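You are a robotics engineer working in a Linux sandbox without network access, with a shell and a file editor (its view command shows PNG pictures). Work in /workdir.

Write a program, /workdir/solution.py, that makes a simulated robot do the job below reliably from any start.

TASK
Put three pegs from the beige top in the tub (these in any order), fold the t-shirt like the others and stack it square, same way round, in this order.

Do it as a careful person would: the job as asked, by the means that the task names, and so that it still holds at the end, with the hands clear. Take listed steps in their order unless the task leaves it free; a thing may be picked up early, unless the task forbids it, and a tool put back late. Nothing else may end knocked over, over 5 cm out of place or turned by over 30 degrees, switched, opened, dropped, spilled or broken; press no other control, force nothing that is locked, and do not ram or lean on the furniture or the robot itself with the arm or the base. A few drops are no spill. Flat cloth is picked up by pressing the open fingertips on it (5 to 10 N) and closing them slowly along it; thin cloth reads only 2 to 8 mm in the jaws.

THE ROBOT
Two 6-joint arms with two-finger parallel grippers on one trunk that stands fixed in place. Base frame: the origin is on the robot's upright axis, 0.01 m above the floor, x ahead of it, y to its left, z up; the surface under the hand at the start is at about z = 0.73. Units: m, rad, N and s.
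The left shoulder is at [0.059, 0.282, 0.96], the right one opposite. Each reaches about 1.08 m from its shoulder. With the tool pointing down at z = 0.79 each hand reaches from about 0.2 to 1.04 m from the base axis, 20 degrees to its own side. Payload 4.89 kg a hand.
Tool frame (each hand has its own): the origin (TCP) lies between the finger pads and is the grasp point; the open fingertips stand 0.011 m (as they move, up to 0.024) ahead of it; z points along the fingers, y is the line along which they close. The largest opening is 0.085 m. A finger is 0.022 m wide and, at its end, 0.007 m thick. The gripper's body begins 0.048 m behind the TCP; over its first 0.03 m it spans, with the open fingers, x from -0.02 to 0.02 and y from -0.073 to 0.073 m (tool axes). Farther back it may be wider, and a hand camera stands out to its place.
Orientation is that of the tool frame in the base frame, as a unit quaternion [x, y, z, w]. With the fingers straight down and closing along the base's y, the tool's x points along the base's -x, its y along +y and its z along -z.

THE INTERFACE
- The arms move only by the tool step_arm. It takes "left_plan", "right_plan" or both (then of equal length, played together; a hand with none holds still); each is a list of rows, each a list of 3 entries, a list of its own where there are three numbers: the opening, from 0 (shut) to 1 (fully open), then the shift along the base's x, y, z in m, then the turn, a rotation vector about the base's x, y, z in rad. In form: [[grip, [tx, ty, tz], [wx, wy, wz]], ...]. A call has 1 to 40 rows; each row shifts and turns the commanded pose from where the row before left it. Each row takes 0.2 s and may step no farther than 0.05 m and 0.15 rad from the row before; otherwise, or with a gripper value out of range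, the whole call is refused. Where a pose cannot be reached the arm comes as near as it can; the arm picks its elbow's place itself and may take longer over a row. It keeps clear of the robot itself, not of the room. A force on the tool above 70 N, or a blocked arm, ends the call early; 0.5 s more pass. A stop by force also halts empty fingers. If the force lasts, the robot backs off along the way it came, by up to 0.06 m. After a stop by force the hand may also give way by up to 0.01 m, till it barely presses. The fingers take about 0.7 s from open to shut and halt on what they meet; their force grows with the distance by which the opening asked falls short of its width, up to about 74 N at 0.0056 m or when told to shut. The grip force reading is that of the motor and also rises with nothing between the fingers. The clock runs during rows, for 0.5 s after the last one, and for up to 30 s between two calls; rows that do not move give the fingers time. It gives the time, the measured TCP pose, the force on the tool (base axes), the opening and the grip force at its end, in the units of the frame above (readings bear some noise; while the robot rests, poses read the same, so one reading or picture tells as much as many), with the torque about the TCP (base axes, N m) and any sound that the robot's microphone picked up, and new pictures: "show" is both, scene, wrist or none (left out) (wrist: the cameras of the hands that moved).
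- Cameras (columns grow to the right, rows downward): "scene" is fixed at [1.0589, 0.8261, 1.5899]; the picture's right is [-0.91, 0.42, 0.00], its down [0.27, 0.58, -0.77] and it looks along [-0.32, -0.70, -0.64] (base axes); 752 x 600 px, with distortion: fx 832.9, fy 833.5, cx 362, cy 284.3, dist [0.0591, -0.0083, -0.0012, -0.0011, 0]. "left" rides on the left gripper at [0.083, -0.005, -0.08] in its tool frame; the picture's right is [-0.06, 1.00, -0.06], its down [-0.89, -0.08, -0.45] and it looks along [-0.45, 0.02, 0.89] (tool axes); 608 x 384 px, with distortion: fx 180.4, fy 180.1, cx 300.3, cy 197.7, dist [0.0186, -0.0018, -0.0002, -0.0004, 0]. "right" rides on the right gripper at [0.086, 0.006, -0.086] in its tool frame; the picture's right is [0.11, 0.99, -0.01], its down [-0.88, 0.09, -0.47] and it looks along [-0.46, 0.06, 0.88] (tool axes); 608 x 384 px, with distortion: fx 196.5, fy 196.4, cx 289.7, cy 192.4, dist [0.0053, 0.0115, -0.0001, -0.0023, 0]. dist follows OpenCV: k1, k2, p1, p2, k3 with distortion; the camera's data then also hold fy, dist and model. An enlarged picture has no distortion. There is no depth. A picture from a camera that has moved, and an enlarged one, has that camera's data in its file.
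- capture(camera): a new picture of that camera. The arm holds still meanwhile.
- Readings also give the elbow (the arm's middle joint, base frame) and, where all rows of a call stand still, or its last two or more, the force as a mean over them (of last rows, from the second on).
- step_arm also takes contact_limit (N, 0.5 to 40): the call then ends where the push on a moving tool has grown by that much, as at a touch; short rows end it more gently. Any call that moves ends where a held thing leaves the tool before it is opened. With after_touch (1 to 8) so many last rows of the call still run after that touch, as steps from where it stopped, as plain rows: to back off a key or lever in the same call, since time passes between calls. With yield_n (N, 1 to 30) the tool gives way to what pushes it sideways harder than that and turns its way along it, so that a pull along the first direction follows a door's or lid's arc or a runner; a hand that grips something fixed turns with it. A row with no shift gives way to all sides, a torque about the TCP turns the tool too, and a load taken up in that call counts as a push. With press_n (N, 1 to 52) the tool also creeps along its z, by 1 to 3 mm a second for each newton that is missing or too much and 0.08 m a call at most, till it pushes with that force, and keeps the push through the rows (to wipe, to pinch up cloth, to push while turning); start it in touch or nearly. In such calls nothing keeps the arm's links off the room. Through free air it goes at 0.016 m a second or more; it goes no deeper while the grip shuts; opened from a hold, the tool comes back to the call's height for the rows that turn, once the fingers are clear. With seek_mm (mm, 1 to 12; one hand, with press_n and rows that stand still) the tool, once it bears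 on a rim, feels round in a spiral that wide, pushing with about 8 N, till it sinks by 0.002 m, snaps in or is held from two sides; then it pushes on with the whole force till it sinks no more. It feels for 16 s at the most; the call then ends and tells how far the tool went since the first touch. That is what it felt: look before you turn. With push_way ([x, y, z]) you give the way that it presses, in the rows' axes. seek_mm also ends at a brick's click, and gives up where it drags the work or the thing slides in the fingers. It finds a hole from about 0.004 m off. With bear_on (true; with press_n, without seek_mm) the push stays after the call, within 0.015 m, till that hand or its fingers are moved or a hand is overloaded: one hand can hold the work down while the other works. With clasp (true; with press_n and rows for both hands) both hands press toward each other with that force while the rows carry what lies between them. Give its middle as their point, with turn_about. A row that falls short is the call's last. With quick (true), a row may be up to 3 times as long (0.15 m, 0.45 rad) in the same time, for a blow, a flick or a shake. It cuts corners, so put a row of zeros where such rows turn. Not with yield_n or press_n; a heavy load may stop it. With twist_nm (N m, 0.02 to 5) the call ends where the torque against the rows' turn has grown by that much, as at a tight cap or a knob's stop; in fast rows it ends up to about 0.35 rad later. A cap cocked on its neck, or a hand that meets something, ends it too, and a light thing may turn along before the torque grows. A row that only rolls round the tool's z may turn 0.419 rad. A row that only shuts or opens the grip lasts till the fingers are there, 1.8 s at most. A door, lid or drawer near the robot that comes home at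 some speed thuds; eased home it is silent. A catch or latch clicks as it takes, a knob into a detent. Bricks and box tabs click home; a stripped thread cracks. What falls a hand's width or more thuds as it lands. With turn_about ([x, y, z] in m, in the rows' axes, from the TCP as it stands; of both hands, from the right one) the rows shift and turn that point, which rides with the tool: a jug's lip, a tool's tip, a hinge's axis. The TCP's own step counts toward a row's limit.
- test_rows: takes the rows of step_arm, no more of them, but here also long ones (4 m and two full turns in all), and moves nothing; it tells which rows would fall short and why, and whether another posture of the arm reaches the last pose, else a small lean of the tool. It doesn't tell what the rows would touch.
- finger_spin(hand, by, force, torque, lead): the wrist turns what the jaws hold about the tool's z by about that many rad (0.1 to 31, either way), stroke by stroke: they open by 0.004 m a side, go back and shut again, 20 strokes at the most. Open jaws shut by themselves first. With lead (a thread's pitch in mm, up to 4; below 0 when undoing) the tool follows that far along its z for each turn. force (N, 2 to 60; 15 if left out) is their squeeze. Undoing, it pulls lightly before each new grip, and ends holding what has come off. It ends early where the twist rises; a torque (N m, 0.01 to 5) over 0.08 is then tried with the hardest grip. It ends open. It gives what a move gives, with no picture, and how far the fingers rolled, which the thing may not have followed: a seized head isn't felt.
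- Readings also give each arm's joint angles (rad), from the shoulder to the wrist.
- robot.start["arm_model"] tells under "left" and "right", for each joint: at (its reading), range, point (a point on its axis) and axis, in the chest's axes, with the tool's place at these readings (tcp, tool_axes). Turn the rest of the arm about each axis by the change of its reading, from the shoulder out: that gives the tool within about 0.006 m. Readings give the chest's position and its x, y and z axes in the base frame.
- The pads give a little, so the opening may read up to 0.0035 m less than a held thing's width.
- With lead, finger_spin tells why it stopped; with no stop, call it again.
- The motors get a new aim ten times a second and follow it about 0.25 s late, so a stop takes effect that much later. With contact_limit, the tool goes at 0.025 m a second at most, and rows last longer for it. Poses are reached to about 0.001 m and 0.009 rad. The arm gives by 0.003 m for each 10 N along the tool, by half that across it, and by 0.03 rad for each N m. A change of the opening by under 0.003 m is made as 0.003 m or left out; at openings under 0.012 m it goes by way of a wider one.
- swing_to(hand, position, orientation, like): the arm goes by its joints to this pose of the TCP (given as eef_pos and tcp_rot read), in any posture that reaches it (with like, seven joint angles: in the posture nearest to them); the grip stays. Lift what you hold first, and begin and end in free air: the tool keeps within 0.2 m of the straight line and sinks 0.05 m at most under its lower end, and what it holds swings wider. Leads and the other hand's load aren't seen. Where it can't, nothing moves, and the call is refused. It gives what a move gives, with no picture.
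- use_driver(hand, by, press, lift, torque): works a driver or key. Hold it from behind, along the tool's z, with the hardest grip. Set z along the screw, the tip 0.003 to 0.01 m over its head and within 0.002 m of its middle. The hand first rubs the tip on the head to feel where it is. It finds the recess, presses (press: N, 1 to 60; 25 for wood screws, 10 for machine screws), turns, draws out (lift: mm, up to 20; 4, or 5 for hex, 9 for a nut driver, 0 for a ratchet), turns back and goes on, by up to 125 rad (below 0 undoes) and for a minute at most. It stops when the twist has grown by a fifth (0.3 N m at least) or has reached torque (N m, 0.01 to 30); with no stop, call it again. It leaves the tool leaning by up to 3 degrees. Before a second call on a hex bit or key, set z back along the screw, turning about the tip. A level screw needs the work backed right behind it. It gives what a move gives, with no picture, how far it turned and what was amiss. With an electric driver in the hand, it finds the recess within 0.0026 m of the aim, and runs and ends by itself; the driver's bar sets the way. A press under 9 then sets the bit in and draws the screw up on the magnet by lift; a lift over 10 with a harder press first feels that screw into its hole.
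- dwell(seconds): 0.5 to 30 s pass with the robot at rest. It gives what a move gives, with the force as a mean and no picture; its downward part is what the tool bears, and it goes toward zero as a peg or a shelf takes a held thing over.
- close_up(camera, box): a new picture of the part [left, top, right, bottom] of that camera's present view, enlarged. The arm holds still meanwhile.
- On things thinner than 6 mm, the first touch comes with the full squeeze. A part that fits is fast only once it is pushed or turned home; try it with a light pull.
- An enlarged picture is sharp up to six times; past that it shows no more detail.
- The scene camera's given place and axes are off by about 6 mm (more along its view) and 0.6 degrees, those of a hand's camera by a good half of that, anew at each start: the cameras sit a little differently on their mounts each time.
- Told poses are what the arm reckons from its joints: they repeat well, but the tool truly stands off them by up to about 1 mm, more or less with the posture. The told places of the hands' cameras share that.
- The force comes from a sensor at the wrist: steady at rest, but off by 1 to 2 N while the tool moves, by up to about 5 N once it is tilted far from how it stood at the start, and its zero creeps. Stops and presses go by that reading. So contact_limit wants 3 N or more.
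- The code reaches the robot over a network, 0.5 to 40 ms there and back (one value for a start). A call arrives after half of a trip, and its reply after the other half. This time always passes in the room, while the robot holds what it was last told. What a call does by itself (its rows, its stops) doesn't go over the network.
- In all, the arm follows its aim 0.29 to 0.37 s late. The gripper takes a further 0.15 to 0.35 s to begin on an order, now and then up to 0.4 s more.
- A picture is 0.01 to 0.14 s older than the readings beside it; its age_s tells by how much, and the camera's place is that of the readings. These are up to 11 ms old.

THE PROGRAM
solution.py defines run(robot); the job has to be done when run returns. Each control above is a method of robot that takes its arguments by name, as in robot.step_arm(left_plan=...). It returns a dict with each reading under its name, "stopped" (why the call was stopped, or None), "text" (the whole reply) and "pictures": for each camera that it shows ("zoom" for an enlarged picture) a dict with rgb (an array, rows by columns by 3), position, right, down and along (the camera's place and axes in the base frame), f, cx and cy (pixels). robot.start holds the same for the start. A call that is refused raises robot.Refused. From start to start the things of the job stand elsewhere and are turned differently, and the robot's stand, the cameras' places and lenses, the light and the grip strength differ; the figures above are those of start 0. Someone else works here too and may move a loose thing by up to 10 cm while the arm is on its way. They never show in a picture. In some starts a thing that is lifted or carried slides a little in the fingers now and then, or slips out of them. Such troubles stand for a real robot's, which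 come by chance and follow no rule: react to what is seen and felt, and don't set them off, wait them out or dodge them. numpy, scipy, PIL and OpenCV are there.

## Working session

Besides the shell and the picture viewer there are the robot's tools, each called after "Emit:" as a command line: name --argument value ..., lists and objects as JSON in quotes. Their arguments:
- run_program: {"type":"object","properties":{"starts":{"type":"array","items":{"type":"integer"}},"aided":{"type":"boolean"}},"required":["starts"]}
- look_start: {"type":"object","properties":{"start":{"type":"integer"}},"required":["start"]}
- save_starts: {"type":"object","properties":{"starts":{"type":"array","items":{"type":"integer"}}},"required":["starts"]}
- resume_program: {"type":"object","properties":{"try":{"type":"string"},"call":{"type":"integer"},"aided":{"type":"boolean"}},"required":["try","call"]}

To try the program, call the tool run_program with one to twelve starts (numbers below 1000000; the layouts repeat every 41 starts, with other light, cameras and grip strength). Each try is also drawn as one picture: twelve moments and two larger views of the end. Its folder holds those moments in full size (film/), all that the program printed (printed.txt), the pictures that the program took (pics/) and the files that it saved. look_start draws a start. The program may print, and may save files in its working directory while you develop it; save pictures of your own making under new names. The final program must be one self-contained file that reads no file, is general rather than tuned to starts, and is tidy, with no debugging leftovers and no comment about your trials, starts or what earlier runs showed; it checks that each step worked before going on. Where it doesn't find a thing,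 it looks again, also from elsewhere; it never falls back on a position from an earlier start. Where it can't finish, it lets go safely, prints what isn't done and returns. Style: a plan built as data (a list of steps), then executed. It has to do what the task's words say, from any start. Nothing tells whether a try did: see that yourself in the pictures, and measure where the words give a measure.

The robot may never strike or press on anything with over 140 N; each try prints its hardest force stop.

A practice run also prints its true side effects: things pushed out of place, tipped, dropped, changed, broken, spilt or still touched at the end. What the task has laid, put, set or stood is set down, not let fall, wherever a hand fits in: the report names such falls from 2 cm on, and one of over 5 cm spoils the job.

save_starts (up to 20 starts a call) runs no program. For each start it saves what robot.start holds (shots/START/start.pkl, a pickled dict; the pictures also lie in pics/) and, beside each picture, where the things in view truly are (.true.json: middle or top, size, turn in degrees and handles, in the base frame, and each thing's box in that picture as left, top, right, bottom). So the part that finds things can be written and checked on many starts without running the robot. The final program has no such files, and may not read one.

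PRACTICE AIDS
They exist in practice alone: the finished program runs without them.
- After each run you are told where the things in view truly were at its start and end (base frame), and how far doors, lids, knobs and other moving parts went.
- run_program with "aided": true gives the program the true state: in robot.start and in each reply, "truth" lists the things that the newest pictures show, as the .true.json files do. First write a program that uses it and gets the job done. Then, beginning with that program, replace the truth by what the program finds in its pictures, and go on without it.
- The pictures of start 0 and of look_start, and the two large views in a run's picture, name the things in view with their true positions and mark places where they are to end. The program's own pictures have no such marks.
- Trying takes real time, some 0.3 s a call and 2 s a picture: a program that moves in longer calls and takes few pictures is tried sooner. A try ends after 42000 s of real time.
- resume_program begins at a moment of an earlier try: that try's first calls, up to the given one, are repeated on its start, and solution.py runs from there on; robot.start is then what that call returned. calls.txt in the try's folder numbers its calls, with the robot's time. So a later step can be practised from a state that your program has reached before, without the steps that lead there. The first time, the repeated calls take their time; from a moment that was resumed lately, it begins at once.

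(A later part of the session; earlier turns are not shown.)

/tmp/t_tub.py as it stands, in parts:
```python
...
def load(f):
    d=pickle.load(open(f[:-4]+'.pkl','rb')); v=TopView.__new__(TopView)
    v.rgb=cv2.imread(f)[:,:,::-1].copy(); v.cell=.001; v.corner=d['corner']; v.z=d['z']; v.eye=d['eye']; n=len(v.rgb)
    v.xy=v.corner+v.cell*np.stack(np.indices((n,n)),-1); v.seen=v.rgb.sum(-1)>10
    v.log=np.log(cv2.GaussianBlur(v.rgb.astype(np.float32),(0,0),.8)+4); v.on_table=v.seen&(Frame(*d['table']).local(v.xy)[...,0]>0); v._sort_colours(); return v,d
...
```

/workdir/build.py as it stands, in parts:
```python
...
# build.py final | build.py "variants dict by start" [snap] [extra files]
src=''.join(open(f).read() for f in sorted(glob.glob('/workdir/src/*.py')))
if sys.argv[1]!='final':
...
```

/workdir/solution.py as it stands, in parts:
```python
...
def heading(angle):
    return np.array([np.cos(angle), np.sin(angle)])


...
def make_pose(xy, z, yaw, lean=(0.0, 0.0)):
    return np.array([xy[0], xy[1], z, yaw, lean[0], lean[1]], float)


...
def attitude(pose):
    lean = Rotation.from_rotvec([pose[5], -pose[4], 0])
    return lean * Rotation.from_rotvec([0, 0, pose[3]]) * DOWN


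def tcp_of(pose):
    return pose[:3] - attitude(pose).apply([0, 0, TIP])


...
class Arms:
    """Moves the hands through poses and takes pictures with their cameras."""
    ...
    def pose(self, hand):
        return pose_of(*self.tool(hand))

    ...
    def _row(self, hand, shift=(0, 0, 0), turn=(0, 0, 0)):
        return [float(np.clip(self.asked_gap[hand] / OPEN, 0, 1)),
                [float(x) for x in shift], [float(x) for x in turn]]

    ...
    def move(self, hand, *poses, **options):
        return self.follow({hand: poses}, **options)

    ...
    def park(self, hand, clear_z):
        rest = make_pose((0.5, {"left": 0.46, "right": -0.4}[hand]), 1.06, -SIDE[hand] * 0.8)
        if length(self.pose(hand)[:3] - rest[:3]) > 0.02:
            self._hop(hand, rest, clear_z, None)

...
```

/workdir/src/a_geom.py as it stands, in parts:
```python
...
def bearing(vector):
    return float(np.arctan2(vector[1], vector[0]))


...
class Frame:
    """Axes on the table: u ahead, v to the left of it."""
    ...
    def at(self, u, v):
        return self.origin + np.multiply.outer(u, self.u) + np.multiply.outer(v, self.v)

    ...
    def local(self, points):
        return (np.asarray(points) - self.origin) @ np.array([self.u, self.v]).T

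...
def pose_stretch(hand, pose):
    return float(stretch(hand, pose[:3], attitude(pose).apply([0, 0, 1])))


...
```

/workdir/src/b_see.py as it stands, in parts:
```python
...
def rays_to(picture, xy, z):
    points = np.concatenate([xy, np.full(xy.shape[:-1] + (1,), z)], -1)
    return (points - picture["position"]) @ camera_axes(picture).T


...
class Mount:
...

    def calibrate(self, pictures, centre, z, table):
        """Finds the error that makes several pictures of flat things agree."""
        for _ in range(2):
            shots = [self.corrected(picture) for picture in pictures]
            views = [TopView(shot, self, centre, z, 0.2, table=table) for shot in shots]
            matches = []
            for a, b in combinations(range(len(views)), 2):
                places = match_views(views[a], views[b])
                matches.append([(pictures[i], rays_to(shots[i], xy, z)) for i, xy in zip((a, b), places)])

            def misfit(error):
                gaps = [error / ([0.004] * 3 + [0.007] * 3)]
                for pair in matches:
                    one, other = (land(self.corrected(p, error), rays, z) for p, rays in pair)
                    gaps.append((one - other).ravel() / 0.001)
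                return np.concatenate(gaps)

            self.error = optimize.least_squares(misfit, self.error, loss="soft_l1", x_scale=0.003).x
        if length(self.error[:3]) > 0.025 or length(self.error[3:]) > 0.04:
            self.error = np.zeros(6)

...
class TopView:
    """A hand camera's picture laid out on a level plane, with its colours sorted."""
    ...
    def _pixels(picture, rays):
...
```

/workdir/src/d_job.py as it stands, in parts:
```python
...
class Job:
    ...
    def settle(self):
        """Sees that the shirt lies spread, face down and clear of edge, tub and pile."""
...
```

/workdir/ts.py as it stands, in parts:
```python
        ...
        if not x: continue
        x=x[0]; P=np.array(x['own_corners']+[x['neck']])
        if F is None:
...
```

View /workdir/pics/m0.png

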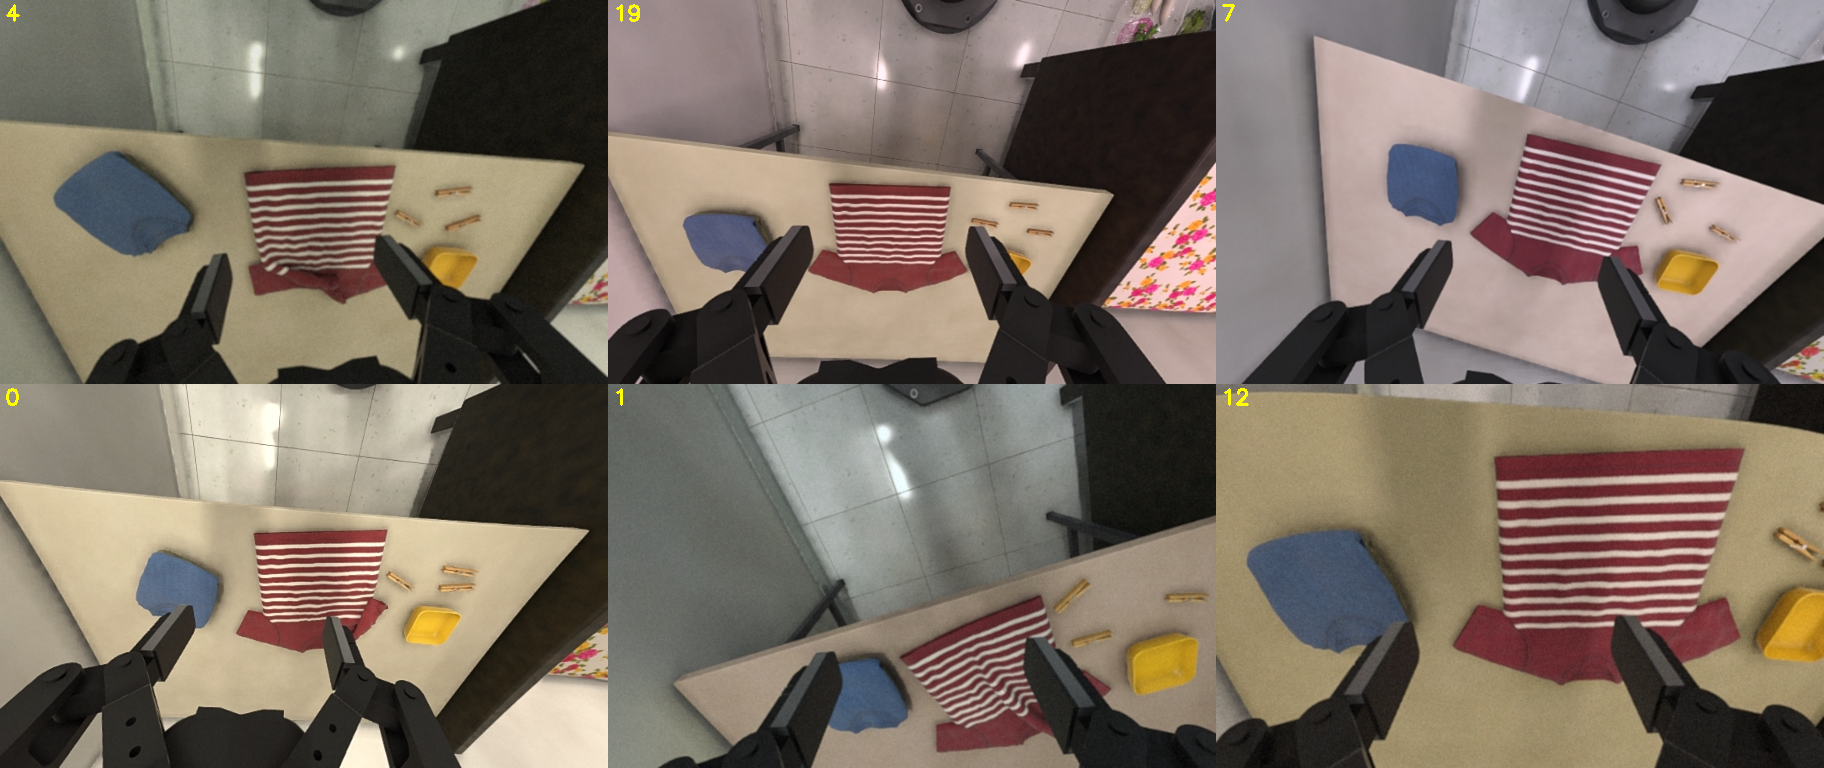

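```bash
cd /workdir && cat > /tmp/w.py <<'E'
import sys,pickle,glob,json
exec(''.join(open(f).read() for f in sorted(glob.glob('/workdir/src/*.py'))))
ims=[]
for s in (4,19,7,1,12,13,43):
    S=pickle.load(open(f'shots/{s}/start.pkl','rb')); p=S['pictures']['right']
    d=pickle.load(open(sorted(glob.glob(f'runs/009_start{s}/v*settle.pkl'))[0],'rb')); T=Frame(*d['table'])
    pv=T.local(d['pile'][0]); print(s,'pile',pv.round(3),round(d['pile'][1]-T.yaw,2),'tub',T.local(d['tub'][0]).round(3),'rsh',T.local([.06,-.42]).round(3),'lsh',T.local([.06,.42]).round(3),round(T.yaw,2))
    row=[]
    for z,ur in ((d['z0'],(-.1,.3)),(-.01,(-.5,-.1))):
        U,V=np.meshgrid(np.arange(*ur,.004),np.arange(-.9,.7,.002),indexing='ij')
        c,r=TopView._pixels(p,rays_to(p,T.at(U,V),z)); im=cv2.remap(p['rgb'][:,:,::-1].copy(),c,r,1)
        for v in range(-8,7): cv2.putText(im,'|'+str(v),(int((v/10+.9)/.002)-2,12),0,.4,(0,255,255),1)
        cv2.putText(im,str(s),(5,50),0,.7,(0,255,255),2); row.append(im)
    ims.append(np.hstack(row))
cv2.imwrite('pics/m0.png',np.vstack(ims))
E
rm -f pics/m0.png; python3 /tmp/w.py
```

```text
4 pile [ 0.121 -0.333] 0.64 tub [0.257 0.298] rsh [-0.526 -0.232] lsh [-0.65   0.599] -0.15
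19 pile [ 0.226 -0.35 ] 0.08 tub [0.241 0.319] rsh [-0.533 -0.271] lsh [-0.621  0.564] -0.1
7 pile [ 0.219 -0.296] 0.07 tub [0.235 0.324] rsh [-0.469 -0.22 ] lsh [-0.673  0.596] -0.24
1 pile [ 0.134 -0.292] -0.1 tub [0.239 0.257] rsh [-0.695 -0.315] lsh [-0.492  0.5  ] 0.24
12 pile [ 0.221 -0.336] 0.22 tub [0.245 0.313] rsh [-0.538 -0.268] lsh [-0.604  0.57 ] -0.08
13 pile [ 0.141 -0.237] -0.04 tub [0.237 0.316] rsh [-0.511 -0.249] lsh [-0.62   0.583] -0.13
43 pile [ 0.139 -0.3  ] -0.19 tub [0.243 0.283] rsh [-0.611 -0.289] lsh [-0.523  0.547] 0.1
```

View /workdir/pics/m0.png

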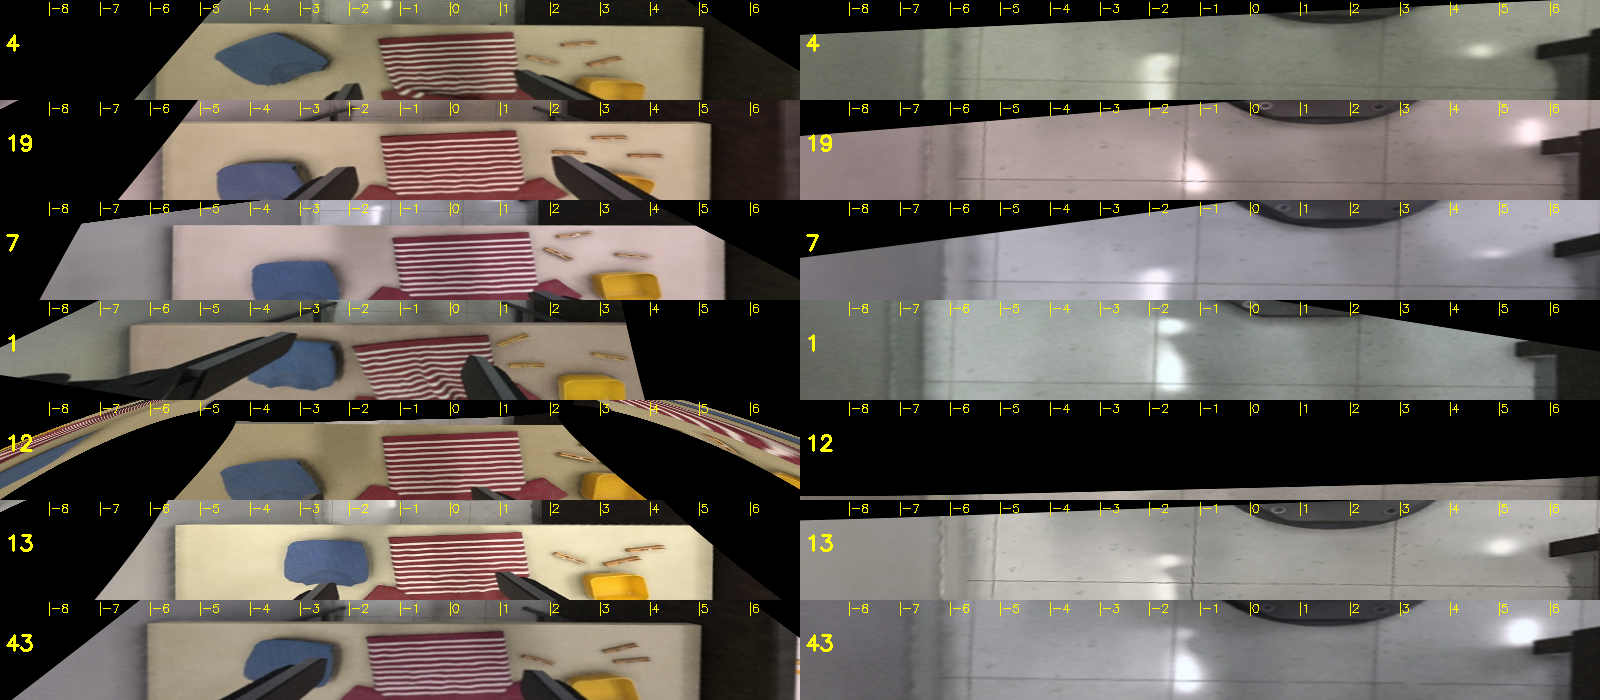

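```bash
cd /workdir && ls dev old; grep -l test_rows -r dev old runs/*/solution.py | head; cat src/*.py > solution.py; cat >> solution.py <<'E'

def run(robot):
    arms = Arms(robot); hand='right'
    log=open('log.txt','w')
    arms.park('left',.85)
    arms.move(hand, make_pose((0.68,-0.3),0.95,-1.57,(0.5,0)))
    first=0
    for name,T in (('7',Frame((0.5684,-0.3205),-0.244)),('4',Frame((0.6139,-0.2686),-0.148)),('1',Frame((0.6584,0.0537),0.244))):
      for v in (-0.06,0.04,0.14):
        out=[]
        for lean in (1.45,1.3,1.15,1.0):
            s=''
            for psi in (-0.6,-0.4,-0.2,0,0.2,0.4,0.6):
                way=heading(T.yaw+psi)
                g=make_pose(T.at(0,v)-0.065*way,0.734+0.014,T.yaw+psi-np.pi/2,lean*way)
                track=np.linspace(arms.pose(hand),g,4)
                rows=[arms._row(hand,tcp_of(b)-tcp_of(a),(attitude(b)*attitude(a).inv()).as_rotvec()) for a,b in zip(track[:-1],track[1:])]
                r=robot.test_rows(right_plan=rows)
                print(name,v,lean,psi,{k:x for k,x in r.items() if k!='pictures'},file=log)
    log.close()
E
```

```text
dev:
common.py
e1.py
e2.py
e3.py
hooks.py
lib0.py
offl.py
t_see.py
vis.py

old:
src_008
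dev/e1.py
runs/002_start2/solution.py
```

Emit:
run_program --starts '[7]' --aided true

```text
start 7: the program ran to its end; ended at 8 s after 256 calls; force stops 0; side effects: none; picture: runs/010_start7/film.png
truly, at the start (base frame, m): peg middle [0.665, -0.095, 0.738], turned -92.0 degrees; shirt tub top [0.874, -0.064, 0.738], turned -97.0 degrees; peg middle [0.731, -0.144, 0.738], turned -146.0 degrees; peg middle [0.774, -0.004, 0.738], turned -115.0 degrees; striped t-shirt middle [0.79, -0.341, 0.736], its own corners (two of the hem, then the upper outer ends) [[0.632, -0.178, 0.736], [0.588, -0.444, 0.738], [0.842, -0.562, 0.737], [0.911, -0.149, 0.737]], the middle of its top edge [0.949, -0.368, 0.735], 100% lying open; folded blue t-shirt middle [0.71, -0.661, 0.763]; folded green t-shirt middle [0.715, -0.668, 0.743]
truly, at the end (base frame, m): peg middle [0.665, -0.095, 0.738], turned -92.0 degrees; shirt tub top [0.874, -0.064, 0.738], turned -97.0 degrees; peg middle [0.731, -0.144, 0.738], turned -146.0 degrees; peg middle [0.774, -0.004, 0.738], turned -115.0 degrees; striped t-shirt middle [0.79, -0.341, 0.736], its own corners (two of the hem, then the upper outer ends) [[0.632, -0.178, 0.736], [0.588, -0.444, 0.738], [0.842, -0.562, 0.737], [0.911, -0.149, 0.737]], the middle of its top edge [0.949, -0.368, 0.735], 100% lying open; tub middle [0.874, -0.064, 0.749], turned -97.0 degrees; folded blue t-shirt middle [0.71, -0.661, 0.763]; folded green t-shirt middle [0.715, -0.668, 0.743]
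```

```bash
cd /workdir && cut -d' ' -f5- runs/010_start7/log.txt | sed -E 's/[0-9.]+/N/g' | sort | uniq -c | sort -rn | cut -c1-520 | head; sed -n 4p runs/010_start7/log.txt | cut -c1-600
```

```text
    185 {'stopped': None, 'text': 'every row is in reach', 'every row is in reach': '', 'truth': [{'name': 'peg', 'centre': [N, -N, N], 'size': [N, N, N], 'yaw': -N, 'tilt': N, 'foot_top_z': [N, N]}, {'name': 'shirt tub', 'top': [N, -N, N], 'size': [N, N], 'yaw': -N}, {'name': 'peg', 'centre': [N, -N, N], 'size': [N, N, N], 'yaw': -N, 'tilt': N, 'foot_top_z': [N, N]}, {'name': 'peg', 'centre': [N, -N, N], 'size': [N, N, N], 'yaw': -N, 'tilt': N, 'foot_top_z': [N, N]}, {'name': 'striped t-shirt', 'centre': [N, -N, N
     40 {'stopped': None, 'text': 'right hand would fall short: row N (row N: joint N at its end (N is at the shoulder); short by N m and N rad; another posture of the arm reaches the last pose)', 'right hand would fall short': 'row N (row N: joint N at its end (N is at the shoulder); short by N m and N rad; another posture of the arm reaches the last pose)', 'truth': [{'name': 'peg', 'centre': [N, -N, N], 'size': [N, N, N], 'yaw': -N, 'tilt': N, 'foot_top_z': [N, N]}, {'name': 'shirt tub', 'top': [N, -N, N], 'size
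     12 {'stopped': None, 'text': "right hand would fall short: row N (row N: the arm would meet the robot's body; short by N m and N rad; another posture of the arm reaches the last pose)", 'right hand would fall short': "row N (row N: the arm would meet the robot's body; short by N m and N rad; another posture of the arm reaches the last pose)", 'truth': [{'name': 'peg', 'centre': [N, -N, N], 'size': [N, N, N], 'yaw': -N, 'tilt': N, 'foot_top_z': [N, N]}, {'name': 'shirt tub', 'top': [N, -N, N], 'size': [N, N], '
      5 {'stopped': None, 'text': "right hand would fall short: row N (row N: the arm would meet the robot's body; short by N m and N rad; no clear posture reaches the last pose from here; it does with the tool turned by [-N, N, N] rad about the base axes)", 'right hand would fall short': "row N (row N: the arm would meet the robot's body; short by N m and N rad; no clear posture reaches the last pose from here; it does with the tool turned by [-N, N, N] rad about the base axes)", 'truth': [{'name': 'peg', 'centre'
      4 {'stopped': None, 'text': 'right hand would fall short: row N (row N: joint N at its end (N is at the shoulder); short by N m and N rad; no clear posture reaches the last pose from here; it does with the tool turned by [N, N, N] rad about the base axes)', 'right hand would fall short': 'row N (row N: joint N at its end (N is at the shoulder); short by N m and N rad; no clear posture reaches the last pose from here; it does with the tool turned by [N, N, N] rad about the base axes)', 'truth': [{'name': 'peg'
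      2 {'stopped': None, 'text': "right hand would fall short: row N (row N: the arm would meet the robot's body; short by N m and N rad; no clear posture reaches the last pose from here; it does with the tool turned by [N, N, N] rad about the base axes)", 'right hand would fall short': "row N (row N: the arm would meet the robot's body; short by N m and N rad; no clear posture reaches the last pose from here; it does with the tool turned by [N, N, N] rad about the base axes)", 'truth': [{'name': 'peg', 'centre': 
      1 {'stopped': None, 'text': 'right hand would fall short: row N (row N: joint N, N at its end (N is at the shoulder); short by N m and N rad; no clear posture reaches the last pose from here; it does with the tool turned by [N, N, N] rad about the base axes)', 'right hand would fall short': 'row N (row N: joint N, N at its end (N is at the shoulder); short by N m and N rad; no clear posture reaches the last pose from here; it does with the tool turned by [N, N, N] rad about the base axes)', 'truth': [{'name':
      1 {'stopped': None, 'text': "right hand would fall short: row N (row N: the arm would meet the robot's body; short by N m and N rad; no clear posture reaches the last pose from here; it does with the tool turned by [N, -N, N] rad about the base axes)", 'right hand would fall short': "row N (row N: the arm would meet the robot's body; short by N m and N rad; no clear posture reaches the last pose from here; it does with the tool turned by [N, -N, N] rad about the base axes)", 'truth': [{'name': 'peg', 'centre'
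      1 {'stopped': None, 'text': "right hand would fall short: row N (row N: the arm can't take that pose from this posture; short by N m and N rad; no clear posture reaches the last pose from here; it does with the tool turned by [-N, N, N] rad about the base axes)", 'right hand would fall short': "row N (row N: the arm can't take that pose from this posture; short by N m and N rad; no clear posture reaches the last pose from here; it does with the tool turned by [-N, N, N] rad about the base axes)", 'truth': [{'
      1 {'stopped': None, 'text': "right hand would fall short: row N (row N: the arm can't take that pose from this posture; short by N m and N rad; another posture of the arm reaches the last pose)", 'right hand would fall short': "row N (row N: the arm can't take that pose from this posture; short by N m and N rad; another posture of the arm reaches the last pose)", 'truth': [{'name': 'peg', 'centre': [N, -N, N], 'size': [N, N, N], 'yaw': -N, 'tilt': N, 'foot_top_z': [N, N]}, {'name': 'shirt tub', 'top': [N, -N,
7 -0.06 1.45 0 {'stopped': None, 'text': 'right hand would fall short: row 3 (row 3: joint 4 at its end (1 is at the shoulder); short by 0.084 m and 0.262 rad; another posture of the arm reaches the last pose)', 'right hand would fall short': 'row 3 (row 3: joint 4 at its end (1 is at the shoulder); short by 0.084 m and 0.262 rad; another posture of the arm reaches the last pose)', 'truth': [{'name': 'peg', 'centre': [0.665, -0.095, 0.738], 'size': [0.069, 0.012, 0.009], 'yaw': -92.0, 'tilt': 0, 'foot_top_z': [0.734, 0.743]}, {'name': 'shirt tub', 'top': [0.874, -0.064, 0.738], 'size': [0.086,
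```

```bash
cd /workdir && python3 - <<'E'
import re,glob
exec(''.join(open(f).read() for f in sorted(glob.glob('/workdir/src/*.py'))))
TT={'7':Frame((0.5684,-0.3205),-0.244),'4':Frame((0.6139,-0.2686),-0.148),'1':Frame((0.6584,0.0537),0.244)}
rows={}
for l in open('runs/010_start7/log.txt'):
    n,v,lean,psi,r=l.split(' ',4); t=eval(r)['text']; T=TT[n]; way=heading(T.yaw+float(psi))
    g=make_pose(T.at(0,float(v))-0.065*way,0.748,0,float(lean)*way)
    c='ok' if 'every' in t else 'J'+re.search(r'joint (\d)',t)[1] if 'joint' in t else 'B ' if 'body' in t else '? '
    rows.setdefault((n,v,lean),[]).append(c+'%2d'%round(100*pose_stretch('right',g)))
for k,r in rows.items():
    if k[0]!='1': print(*k,' | '.join(r))
E
```

```text
7 -0.06 1.45 B 43 | J440 | J435 | J432 | J430 | ? 29 | B 26
7 -0.06 1.3 ok37 | ok35 | J431 | J428 | J426 | B 24 | B 20
7 -0.06 1.15 ok33 | ok31 | ok27 | J424 | B 22 | B 20 | B 17
7 -0.06 1.0 ok31 | ok28 | ok24 | B 21 | B 19 | B 17 | B 15
7 0.04 1.45 J546 | ok46 | ok42 | J437 | J434 | J432 | J431
7 0.04 1.3 ok41 | ok40 | ok37 | J433 | J430 | J428 | ? 27
7 0.04 1.15 ok39 | ok36 | ok33 | ok30 | J427 | J424 | B 23
7 0.04 1.0 ok38 | ok34 | ok31 | ok27 | ok24 | B 22 | B 21
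7 0.14 1.45 J549 | ok52 | ok49 | ok44 | J440 | J437 | J435
7 0.14 1.3 J648 | ok46 | ok44 | ok40 | ok36 | J433 | J432
7 0.14 1.15 ok47 | ok43 | ok40 | ok37 | ok33 | ok30 | ok28
7 0.14 1.0 ok46 | ok42 | ok38 | ok34 | ok31 | ok28 | ok26
4 -0.06 1.45 ok47 | ok43 | J439 | J435 | J433 | J432 | B 33
4 -0.06 1.3 ok42 | ok39 | ok35 | J431 | J429 | J428 | B 28
4 -0.06 1.15 ok38 | ok35 | ok31 | J428 | J426 | B 25 | B 24
4 -0.06 1.0 ok36 | ok32 | ok29 | ok26 | ok23 | B 22 | B 22
4 0.04 1.45 ok52 | ok49 | ok45 | J441 | J437 | J435 | J435
4 0.04 1.3 ok46 | ok44 | ok41 | ok37 | J434 | J432 | J431
4 0.04 1.15 ok44 | ok41 | ok37 | ok34 | ok31 | ok29 | ok28
4 0.04 1.0 ok42 | ok39 | ok35 | ok31 | ok29 | ok27 | ok26
4 0.14 1.45 J555 | ok56 | ok52 | ok47 | J443 | J440 | J439
4 0.14 1.3 ok52 | ok51 | ok48 | ok44 | ok40 | ok37 | ok36
4 0.14 1.15 ok51 | ok48 | ok44 | ok41 | ok37 | ok34 | ok33
4 0.14 1.0 ok50 | ok46 | ok42 | ok38 | ok35 | ok33 | ok31
```

```bash
cd /workdir && grep -n "def sweep" -A32 old/src_008/d_job.py; grep -n "def spread" -A28 old/src_008/d_job.py; grep -h "^VARIANTS" runs/007_*/solution.py | head -1 | cut -c1-600;  ls runs | tr '\n' ' '; rm -f pics/m0.png; SKIP=1 MAX=3 PER=3 python3 sheet.py 008 0.4; cp pics/m0.png pics/m1.png;  SKIP=1 MAX=3 PER=3 python3 sheet.py 007 0.4; python3 -c "
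import cv2,numpy as np
a,b=cv2.imread('pics/m0.png'),cv2.imread('pics/m1.png');W=max(a.shape[1],b.shape[1])
cv2.imwrite('pics/m0.png',np.vstack([np.pad(x,((0,0),(0,W-x.shape[1]),(0,0))) for x in (a,b)]))"
```

```text
313:    def sweep(self, side):
314-        """One hand holds the far shoulder while the other combs a sleeve outward."""
315-        back = self.back
316-        hand = "left" if side > 0 else "right"
317-        other = OTHER[hand]
318-        first, last = (self.pinch_pose(hand, back.at(u, side * v), back.yaw, -side * np.pi / 2, K["sweep_h"])
319-                       for u, v in ((0.105, 0.1), (0.115, 0.225)))
320-        hold = self.pinch_pose(other, back.at(0.1, -side * 0.09), back.yaw, side * np.pi / 2, 0.002)
321-        self.reach_down({hand: first, other: hold}, 0.035)
322-        self.arms.move(hand, last, speed=0.1)
323-        self.arms.follow({hand: [leaned(hand, shifted(last, z=0.09))], other: [leaned(other, shifted(hold, z=0.09))]})
324-
325-    def fold_side(self, side):
326-        back = self.back
327-        cuff = CUFF_TOP + K["cuff_f"] * (CUFF_BOTTOM - CUFF_TOP)
328-        view, blob = self.seen
329-        edge = back.local(view.outline(blob)) * [1, side]
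330-        out = edge[np.abs(edge[:, 0] - cuff[0]) < 0.003, 1].max() - K["cuff_in"]
331-        end = 0.156 - out + 0.025 + K["side_end"]
332-        inward = -side * back.v
333-
334-        def landing(hand):
335-            return make_pose(back.at(cuff[0] + K["side_du"], side * end), self.z + K["side_z"],
336-                             back.yaw - side * K["side_twist"], -K["side_roll"] * inward)
337-
338-        hand = min(HANDS, key=lambda hand: max(pose_stretch(hand, landing(hand)), pose_stretch(
339-            hand, make_pose(back.at(cuff[0], side * out), self.z, 0))))
340-        start = self.pinch_pose(hand, back.at(cuff[0], side * out), back.yaw + np.pi / 2)
341-        if not self.pinch({hand: start}, K["cuff_gap"]):
342-            raise Trouble("the sleeve was not caught")
343-        self.arc(hand, start, landing(hand), K["side_h"])
344-        self.let_go([hand], K["slide"] * inward)
345-
293:    def spread_sleeves(self):
294-        swept = {1: 0, -1: 0}
295-        for attempt in range(5):
296-            view, blob = self.look_at_back()
297-            back = self.back = fit_shirt(view, blob, self.back.yaw, lower_only=True)
298-            margin = self.table.local(back.origin)[0]
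299-            cover = {side: blob[view.inside(back.world(CUFF * [1, side]))].mean() for side in (1, -1)}
300-            note("cover", np.round(list(cover.values()), 2), "margin", margin)
301-            crumpled = [side for side in cover if cover[side] < 0.75 and swept[side] < 2]
302-            if margin < 0.008 and attempt < 2:
303-                self.slide(back.at(0.26, 0), (0.02 - margin) * back.u, back.yaw, 0.025)
304-                self.back = Frame(back.at(0.02 - margin, 0), back.yaw)
305-                continue
306-            if not crumpled:
307-                break
308-            for side in crumpled:
309-                swept[side] += 1
310-                self.sweep(side)
311-        self.seen = view, blob
312-
313-    def sweep(self, side):
314-        """One hand holds the far shoulder while the other combs a sleeve outward."""
315-        back = self.back
316-        hand = "left" if side > 0 else "right"
317-        other = OTHER[hand]
318-        first, last = (self.pinch_pose(hand, back.at(u, side * v), back.yaw, -side * np.pi / 2, K["sweep_h"])
319-                       for u, v in ((0.105, 0.1), (0.115, 0.225)))
320-        hold = self.pinch_pose(other, back.at(0.1, -side * 0.09), back.yaw, side * np.pi / 2, 0.002)
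321-        self.reach_down({hand: first, other: hold}, 0.035)
VARIANTS={659.7: {}, 816.5: {'half_hands': 2, 'half_gap': 0.04, 'half_in': 0.016, 'drag_h': 0.26}, 707.4: {'pull': False, 'sweep_gap': 0}, 656.8: {'half_gap': 0.06, 'half_in': 0.026, 'drag_h': 0.26, 'sweep_gap': 0}, 774.8: {'half_hands': 2, 'pull': False, 'drag_v': 0.24}, 706.7: {'half_hands': 2, 'drag_v': 0.24, 'drag_h': 0.26}, 729.7: {'half_h': 0.12, 'drag_v': 0.08}, 832.9: {'half_hands': 2, 'half_h': 0.12, 'half_gap': 0.05, 'half_in': 0.021, 'sweep_h': 0.008}}
002_start2 004_start125 004_start2 004_start43 004_start84 005_start0 005_start1 005_start10 005_start13 005_start14 005_start18 005_start4 005_start5 005_start6 005_start7 005_start8 005_start9 006_start13 006_start2 006_start43 006_start7 007_start0 007_start12 007_start13 007_start19 007_start2 007_start43 007_start7 007_start84 008_start0 008_start12 008_start13 008_start19 008_start43 008_start7 008_start84 009_start1 009_start12 009_start13 009_start19 009_start4 009_start43 009_start7 009_start84 010_start7 (412, 1809, 3)
(410, 1830, 3)
```

View /workdir/pics/m0.png

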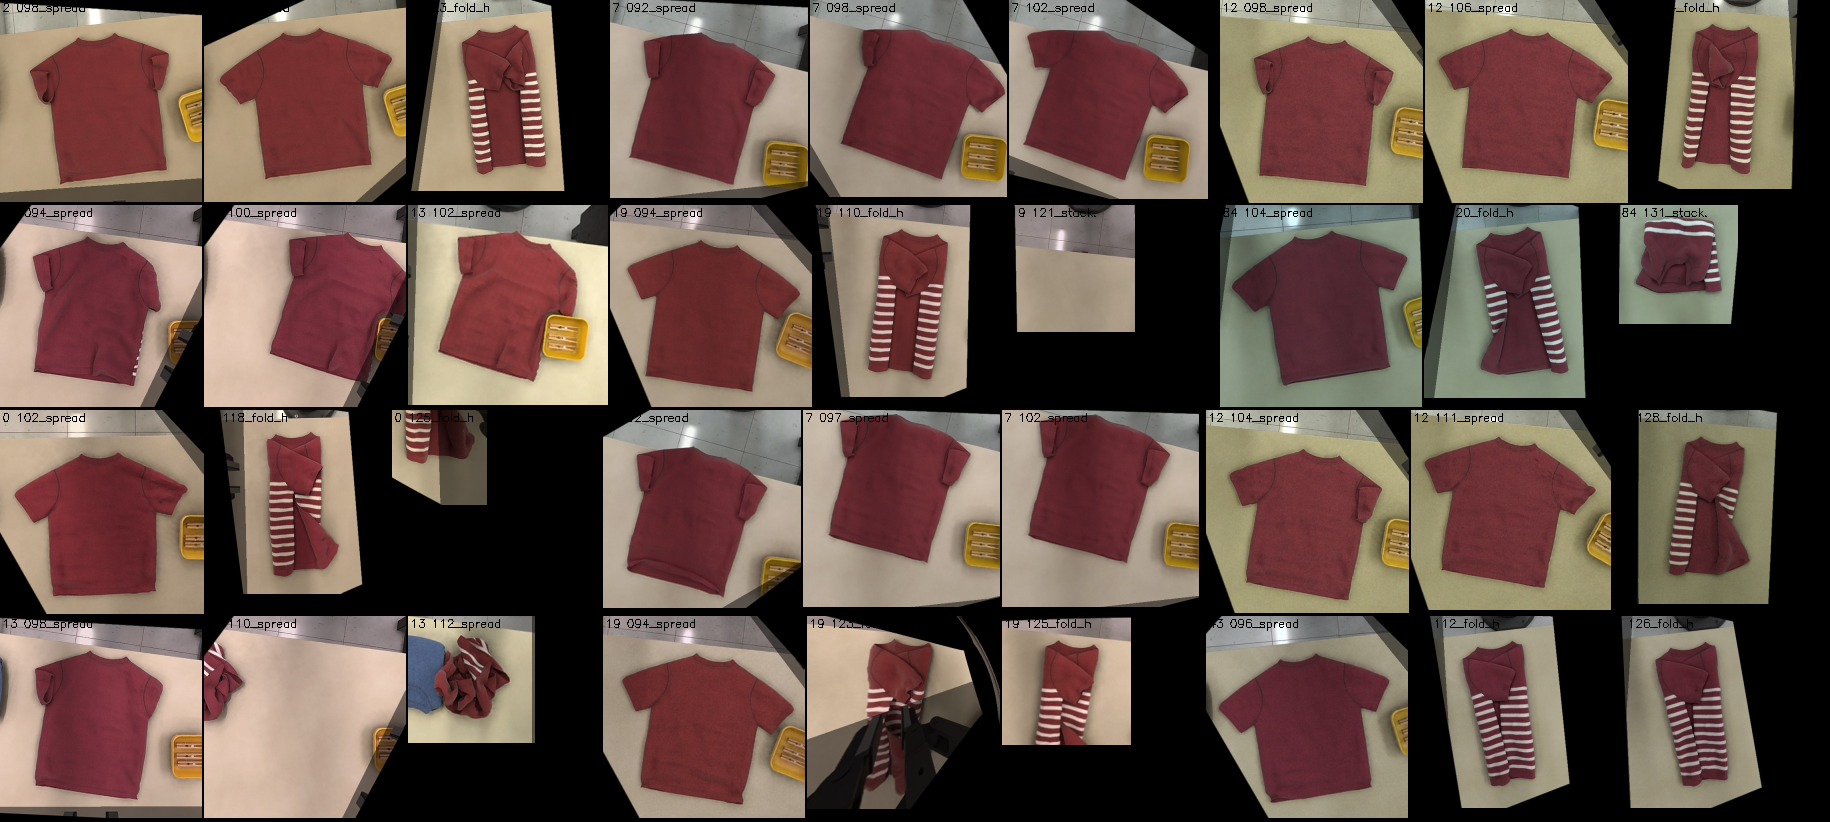

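```bash
cd /workdir && cat > /tmp/w.py <<'E'
import sys,pickle,glob,json
exec(''.join(open(f).read() for f in sorted(glob.glob('/workdir/src/*.py'))))
ims=[]
for s in sorted(int(d.split('/')[-1]) for d in glob.glob('shots/*')):
    S=pickle.load(open(f'shots/{s}/start.pkl','rb')); p=S['pictures']['scene']
    T=json.load(open(glob.glob(f'shots/{s}/pics/*right.true.json')[0])); T=T['things'] if isinstance(T,dict) else T
    x=[t for t in T if t['name']=='striped t-shirt'][0]; c=np.array(x['centre']); P=np.array(x['own_corners'])
    F=Frame(c,bearing(np.array(x['neck'])-(P[0]+P[1])/2))
    U,V=np.meshgrid(np.arange(-.22,.2,.002),np.arange(-.23,.23,.002),indexing='ij')
    cc,r=TopView._pixels(p,rays_to(p,F.at(U,V),c[2])); im=cv2.remap(p['rgb'][:,:,::-1].copy(),cc,r,1)
    cv2.putText(im,str(s),(5,20),0,.6,(0,0,0),2); ims.append(im)
while len(ims)%8: ims.append(ims[0]*0)
cv2.imwrite('pics/m0.png',np.vstack([np.hstack(ims[i:i+8]) for i in range(0,len(ims),8)]))
E
rm -f pics/m0.png; python3 /tmp/w.py
```

```text
(no output)
```

View /workdir/pics/m0.png

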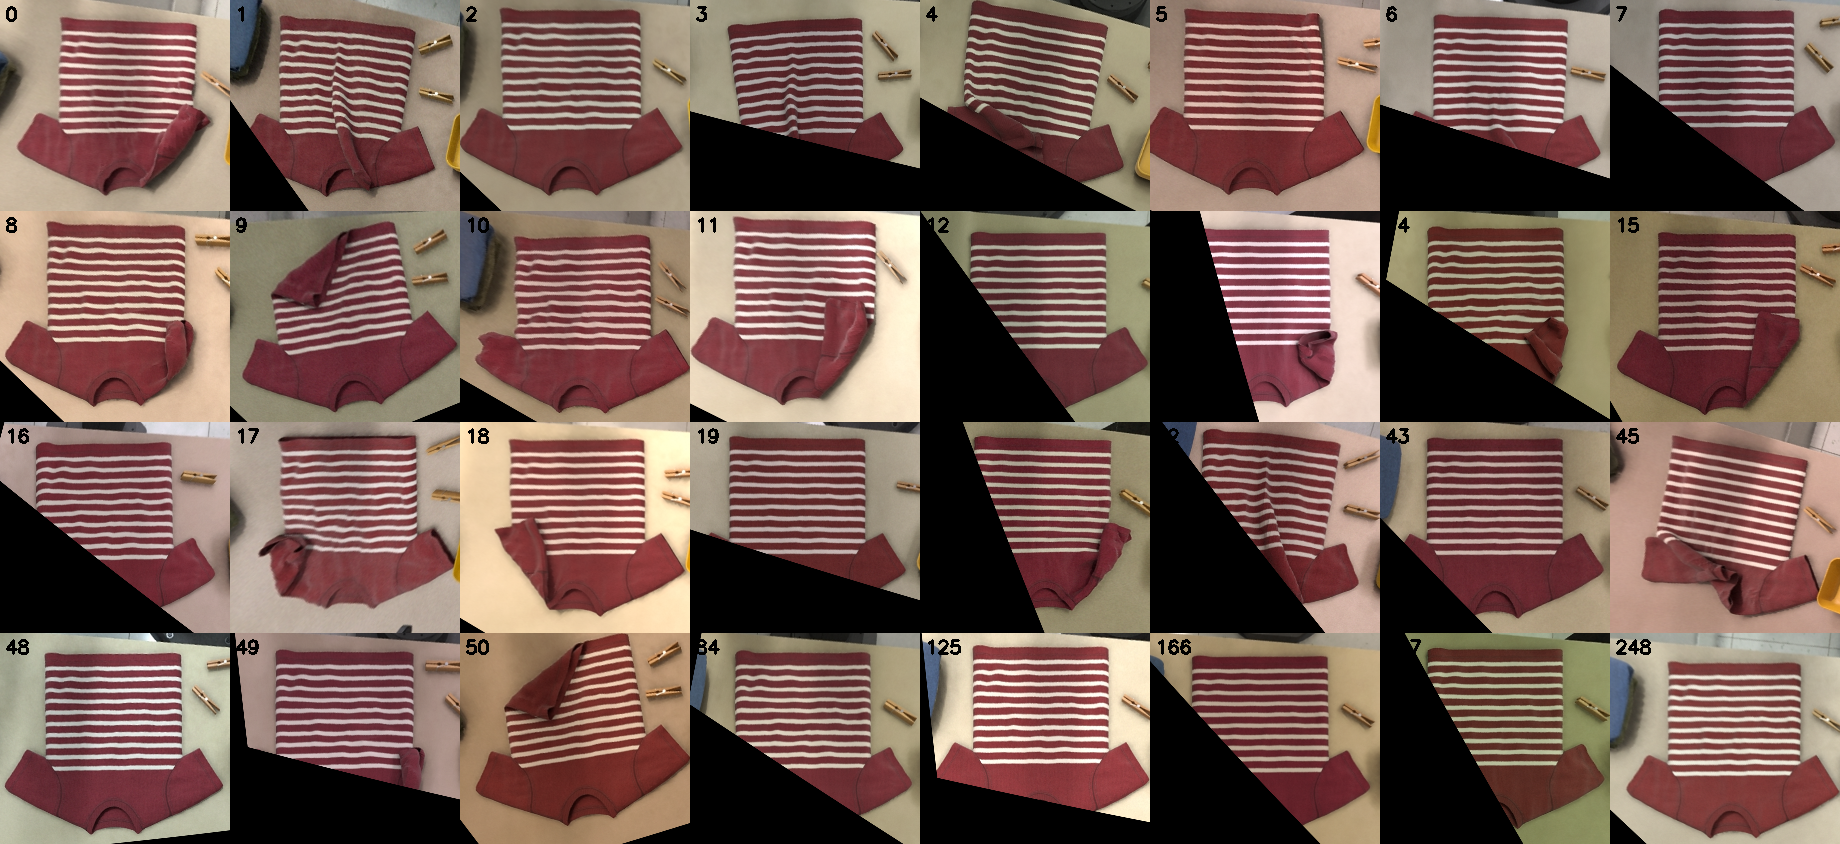

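```bash
cd /workdir && for r in 007 008; do echo "#### $r"; f=runs/${r}_start12/solution.py; grep -A2 "^K = " $f; sed -n '/def let_go/,/^$/p' $f; grep -E 'hem_(in|gap)"\]' $f; sed -n '/def turn_over/,/def look_at_back/p' $f | tail -14; done; grep -h "^VARIANTS" runs/008_start12/solution.py | cut -c1-900; sed -n '/def press_and_shut/,/^$/p' runs/007_start12/solution.py
```

```text
#### 007
K = dict(hem_in=0.012, hem_gap=0.024, drag_h=0.2, drag_v=0.15, slide=0.035, cuff_f=0.6, cuff_in=0.016, cuff_gap=0.024,
         side_end=-0.006, side_du=-0.006, side_h=0.075, side_roll=0.6, sweep_gap=0.035, sweep_h=0.006,
         half_hands=1, half_gap=0.03, half_in=0.012, half_h=0.15, pull=True, over=0.012, land_lean=0.3, hang=0.045,
    def let_go(self, hands, slide=(0.0, 0.0), gap=0.016):
        """Opens the jaws, slides them off the cloth's edge, which uncurls it, and rises."""
        self.arms.set_jaws(hands, gap)
        paths = {}
        for hand in hands:
            off = leaned(hand, shifted(self.arms.pose(hand), slide))
            paths[hand] = [off, leaned(hand, shifted(off, z=0.06), most=1.0)]
        self.arms.follow(paths, speed=0.12)

            poses[hand] = self.pinch_pose(hand, front.at(hem - K["hem_in"], v), front.yaw, -SIDE[hand] * np.pi / 2)
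        if not self.pinch(poses, K["hem_gap"]):
                lane.at(u, SIDE[hand] * spread), self.z + height, lane.yaw - SIDE[hand] * np.pi / 2))
                for u, height in stations] for hand in HANDS}, speed=speed)

        end = 0.35
        while not all(reaches(hand, leaned(hand, make_pose(lane.at(end + K["slide"], SIDE[hand] * spread),
                                                           self.z + 0.02, 0))) for hand in HANDS):
            end -= 0.005
        h = K["drag_h"]
        through([(0.08, 0.15), (0.05, 0.3), (-0.08, 0.37), (-0.07, h + 0.02)], 0.2)
        through([(0.05, h), (0.18, h * 0.62), (end - 0.03, 0.03), (end, 0.016)], K["drag_v"])
        self.let_go(HANDS, K["slide"] * lane.u)
        self.back = Frame(lane.at(end + 0.02 - SHIRT_LENGTH, 0), lane.yaw)

    def look_at_back(self):
#### 008
K = dict(hem_in=0.012, hem_gap=0.034, drag_h=0.2, drag_v=0.08, slide=0.035, cuff_f=0.65, cuff_in=0.014, cuff_gap=0.03,
         side_end=-0.02, side_du=-0.018, side_twist=0.1, side_h=0.07, side_roll=0.8, side_z=0.03, sweep_h=0.006,
         half_gap=0.045, half_in=0.018, half_v=0.056, half_h=0.14, over=0.03, land_lean=0.4, land_z=0.035, hang=0.048,
    def let_go(self, hands, slide=(0.0, 0.0), gap=0.016):
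        """Opens the jaws, slides them off the cloth's edge, which uncurls it, and rises."""
        self.arms.set_jaws(hands, gap)
        paths = {}
        for hand in hands:
            off = leaned(hand, shifted(self.arms.pose(hand), slide))
            paths[hand] = [off, leaned(hand, shifted(off, z=0.06), most=1.0)]
        self.arms.follow(paths, speed=0.12)

            poses[hand] = self.pinch_pose(hand, front.at(hem - K["hem_in"], v), front.yaw, -SIDE[hand] * np.pi / 2)
        if not self.pinch(poses, K["hem_gap"]):
                lane.at(u, SIDE[hand] * spread), self.z + height, lane.yaw - SIDE[hand] * np.pi / 2))
                for u, height in stations] for hand in HANDS}, speed=speed)

        end = 0.35
        while not all(reaches(hand, leaned(hand, make_pose(lane.at(end + K["slide"], SIDE[hand] * spread),
                                                           self.z + 0.02, 0))) for hand in HANDS):
            end -= 0.005
        h = K["drag_h"]
        through([(0.08, 0.15), (0.05, 0.3), (-0.08, 0.37), (-0.07, h + 0.02)], 0.2)
        through([(0.05, h), (0.18, h * 0.62), (end - 0.03, 0.03), (end, 0.016)], K["drag_v"])
        self.let_go(HANDS, K["slide"] * lane.u)
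        self.back = Frame(lane.at(end + 0.02 - SHIRT_LENGTH, 0), lane.yaw)

    def look_at_back(self):
VARIANTS={729.7: {}, 816.5: {'carry': 'level', 'dab': True}, 707.4: {'side_end': -0.03, 'carry': 'level', 'half_h': 0.11}, 656.8: {'side_du': -0.03, 'side_twist': 0.2}, 774.8: {'side_roll': 1.0, 'side_z': 0.04, 'carry': 'level'}, 706.7: {'half_gap': 0.06, 'half_in': 0.025}, 832.9: {'side_end': -0.03, 'half_h': 0.11}}
    def press_and_shut(self, hands, force, settle=5, drift=None):
        """Presses the open fingertips down and shuts them slowly along the cloth."""
        rows = {}
        for hand in hands:
            rows[hand] = [self._row(hand)] * settle
            gaps = np.linspace(self.asked_gap[hand], 0, int(self.asked_gap[hand] / 0.006) + 2)[1:]
            across = np.append(heading(self.pose(hand)[3]), 0)
            for index, gap in enumerate(gaps):
                self.asked_gap[hand] = gap
                shift = 0.0012 * (-1) ** index * across if drift is None else np.append(drift, 0) / len(gaps)
                rows[hand].append(self._row(hand, shift))
            rows[hand] += [self._row(hand)] * 2
        self._play(rows, press_n=force, push_way=[0, 0, -1])
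```

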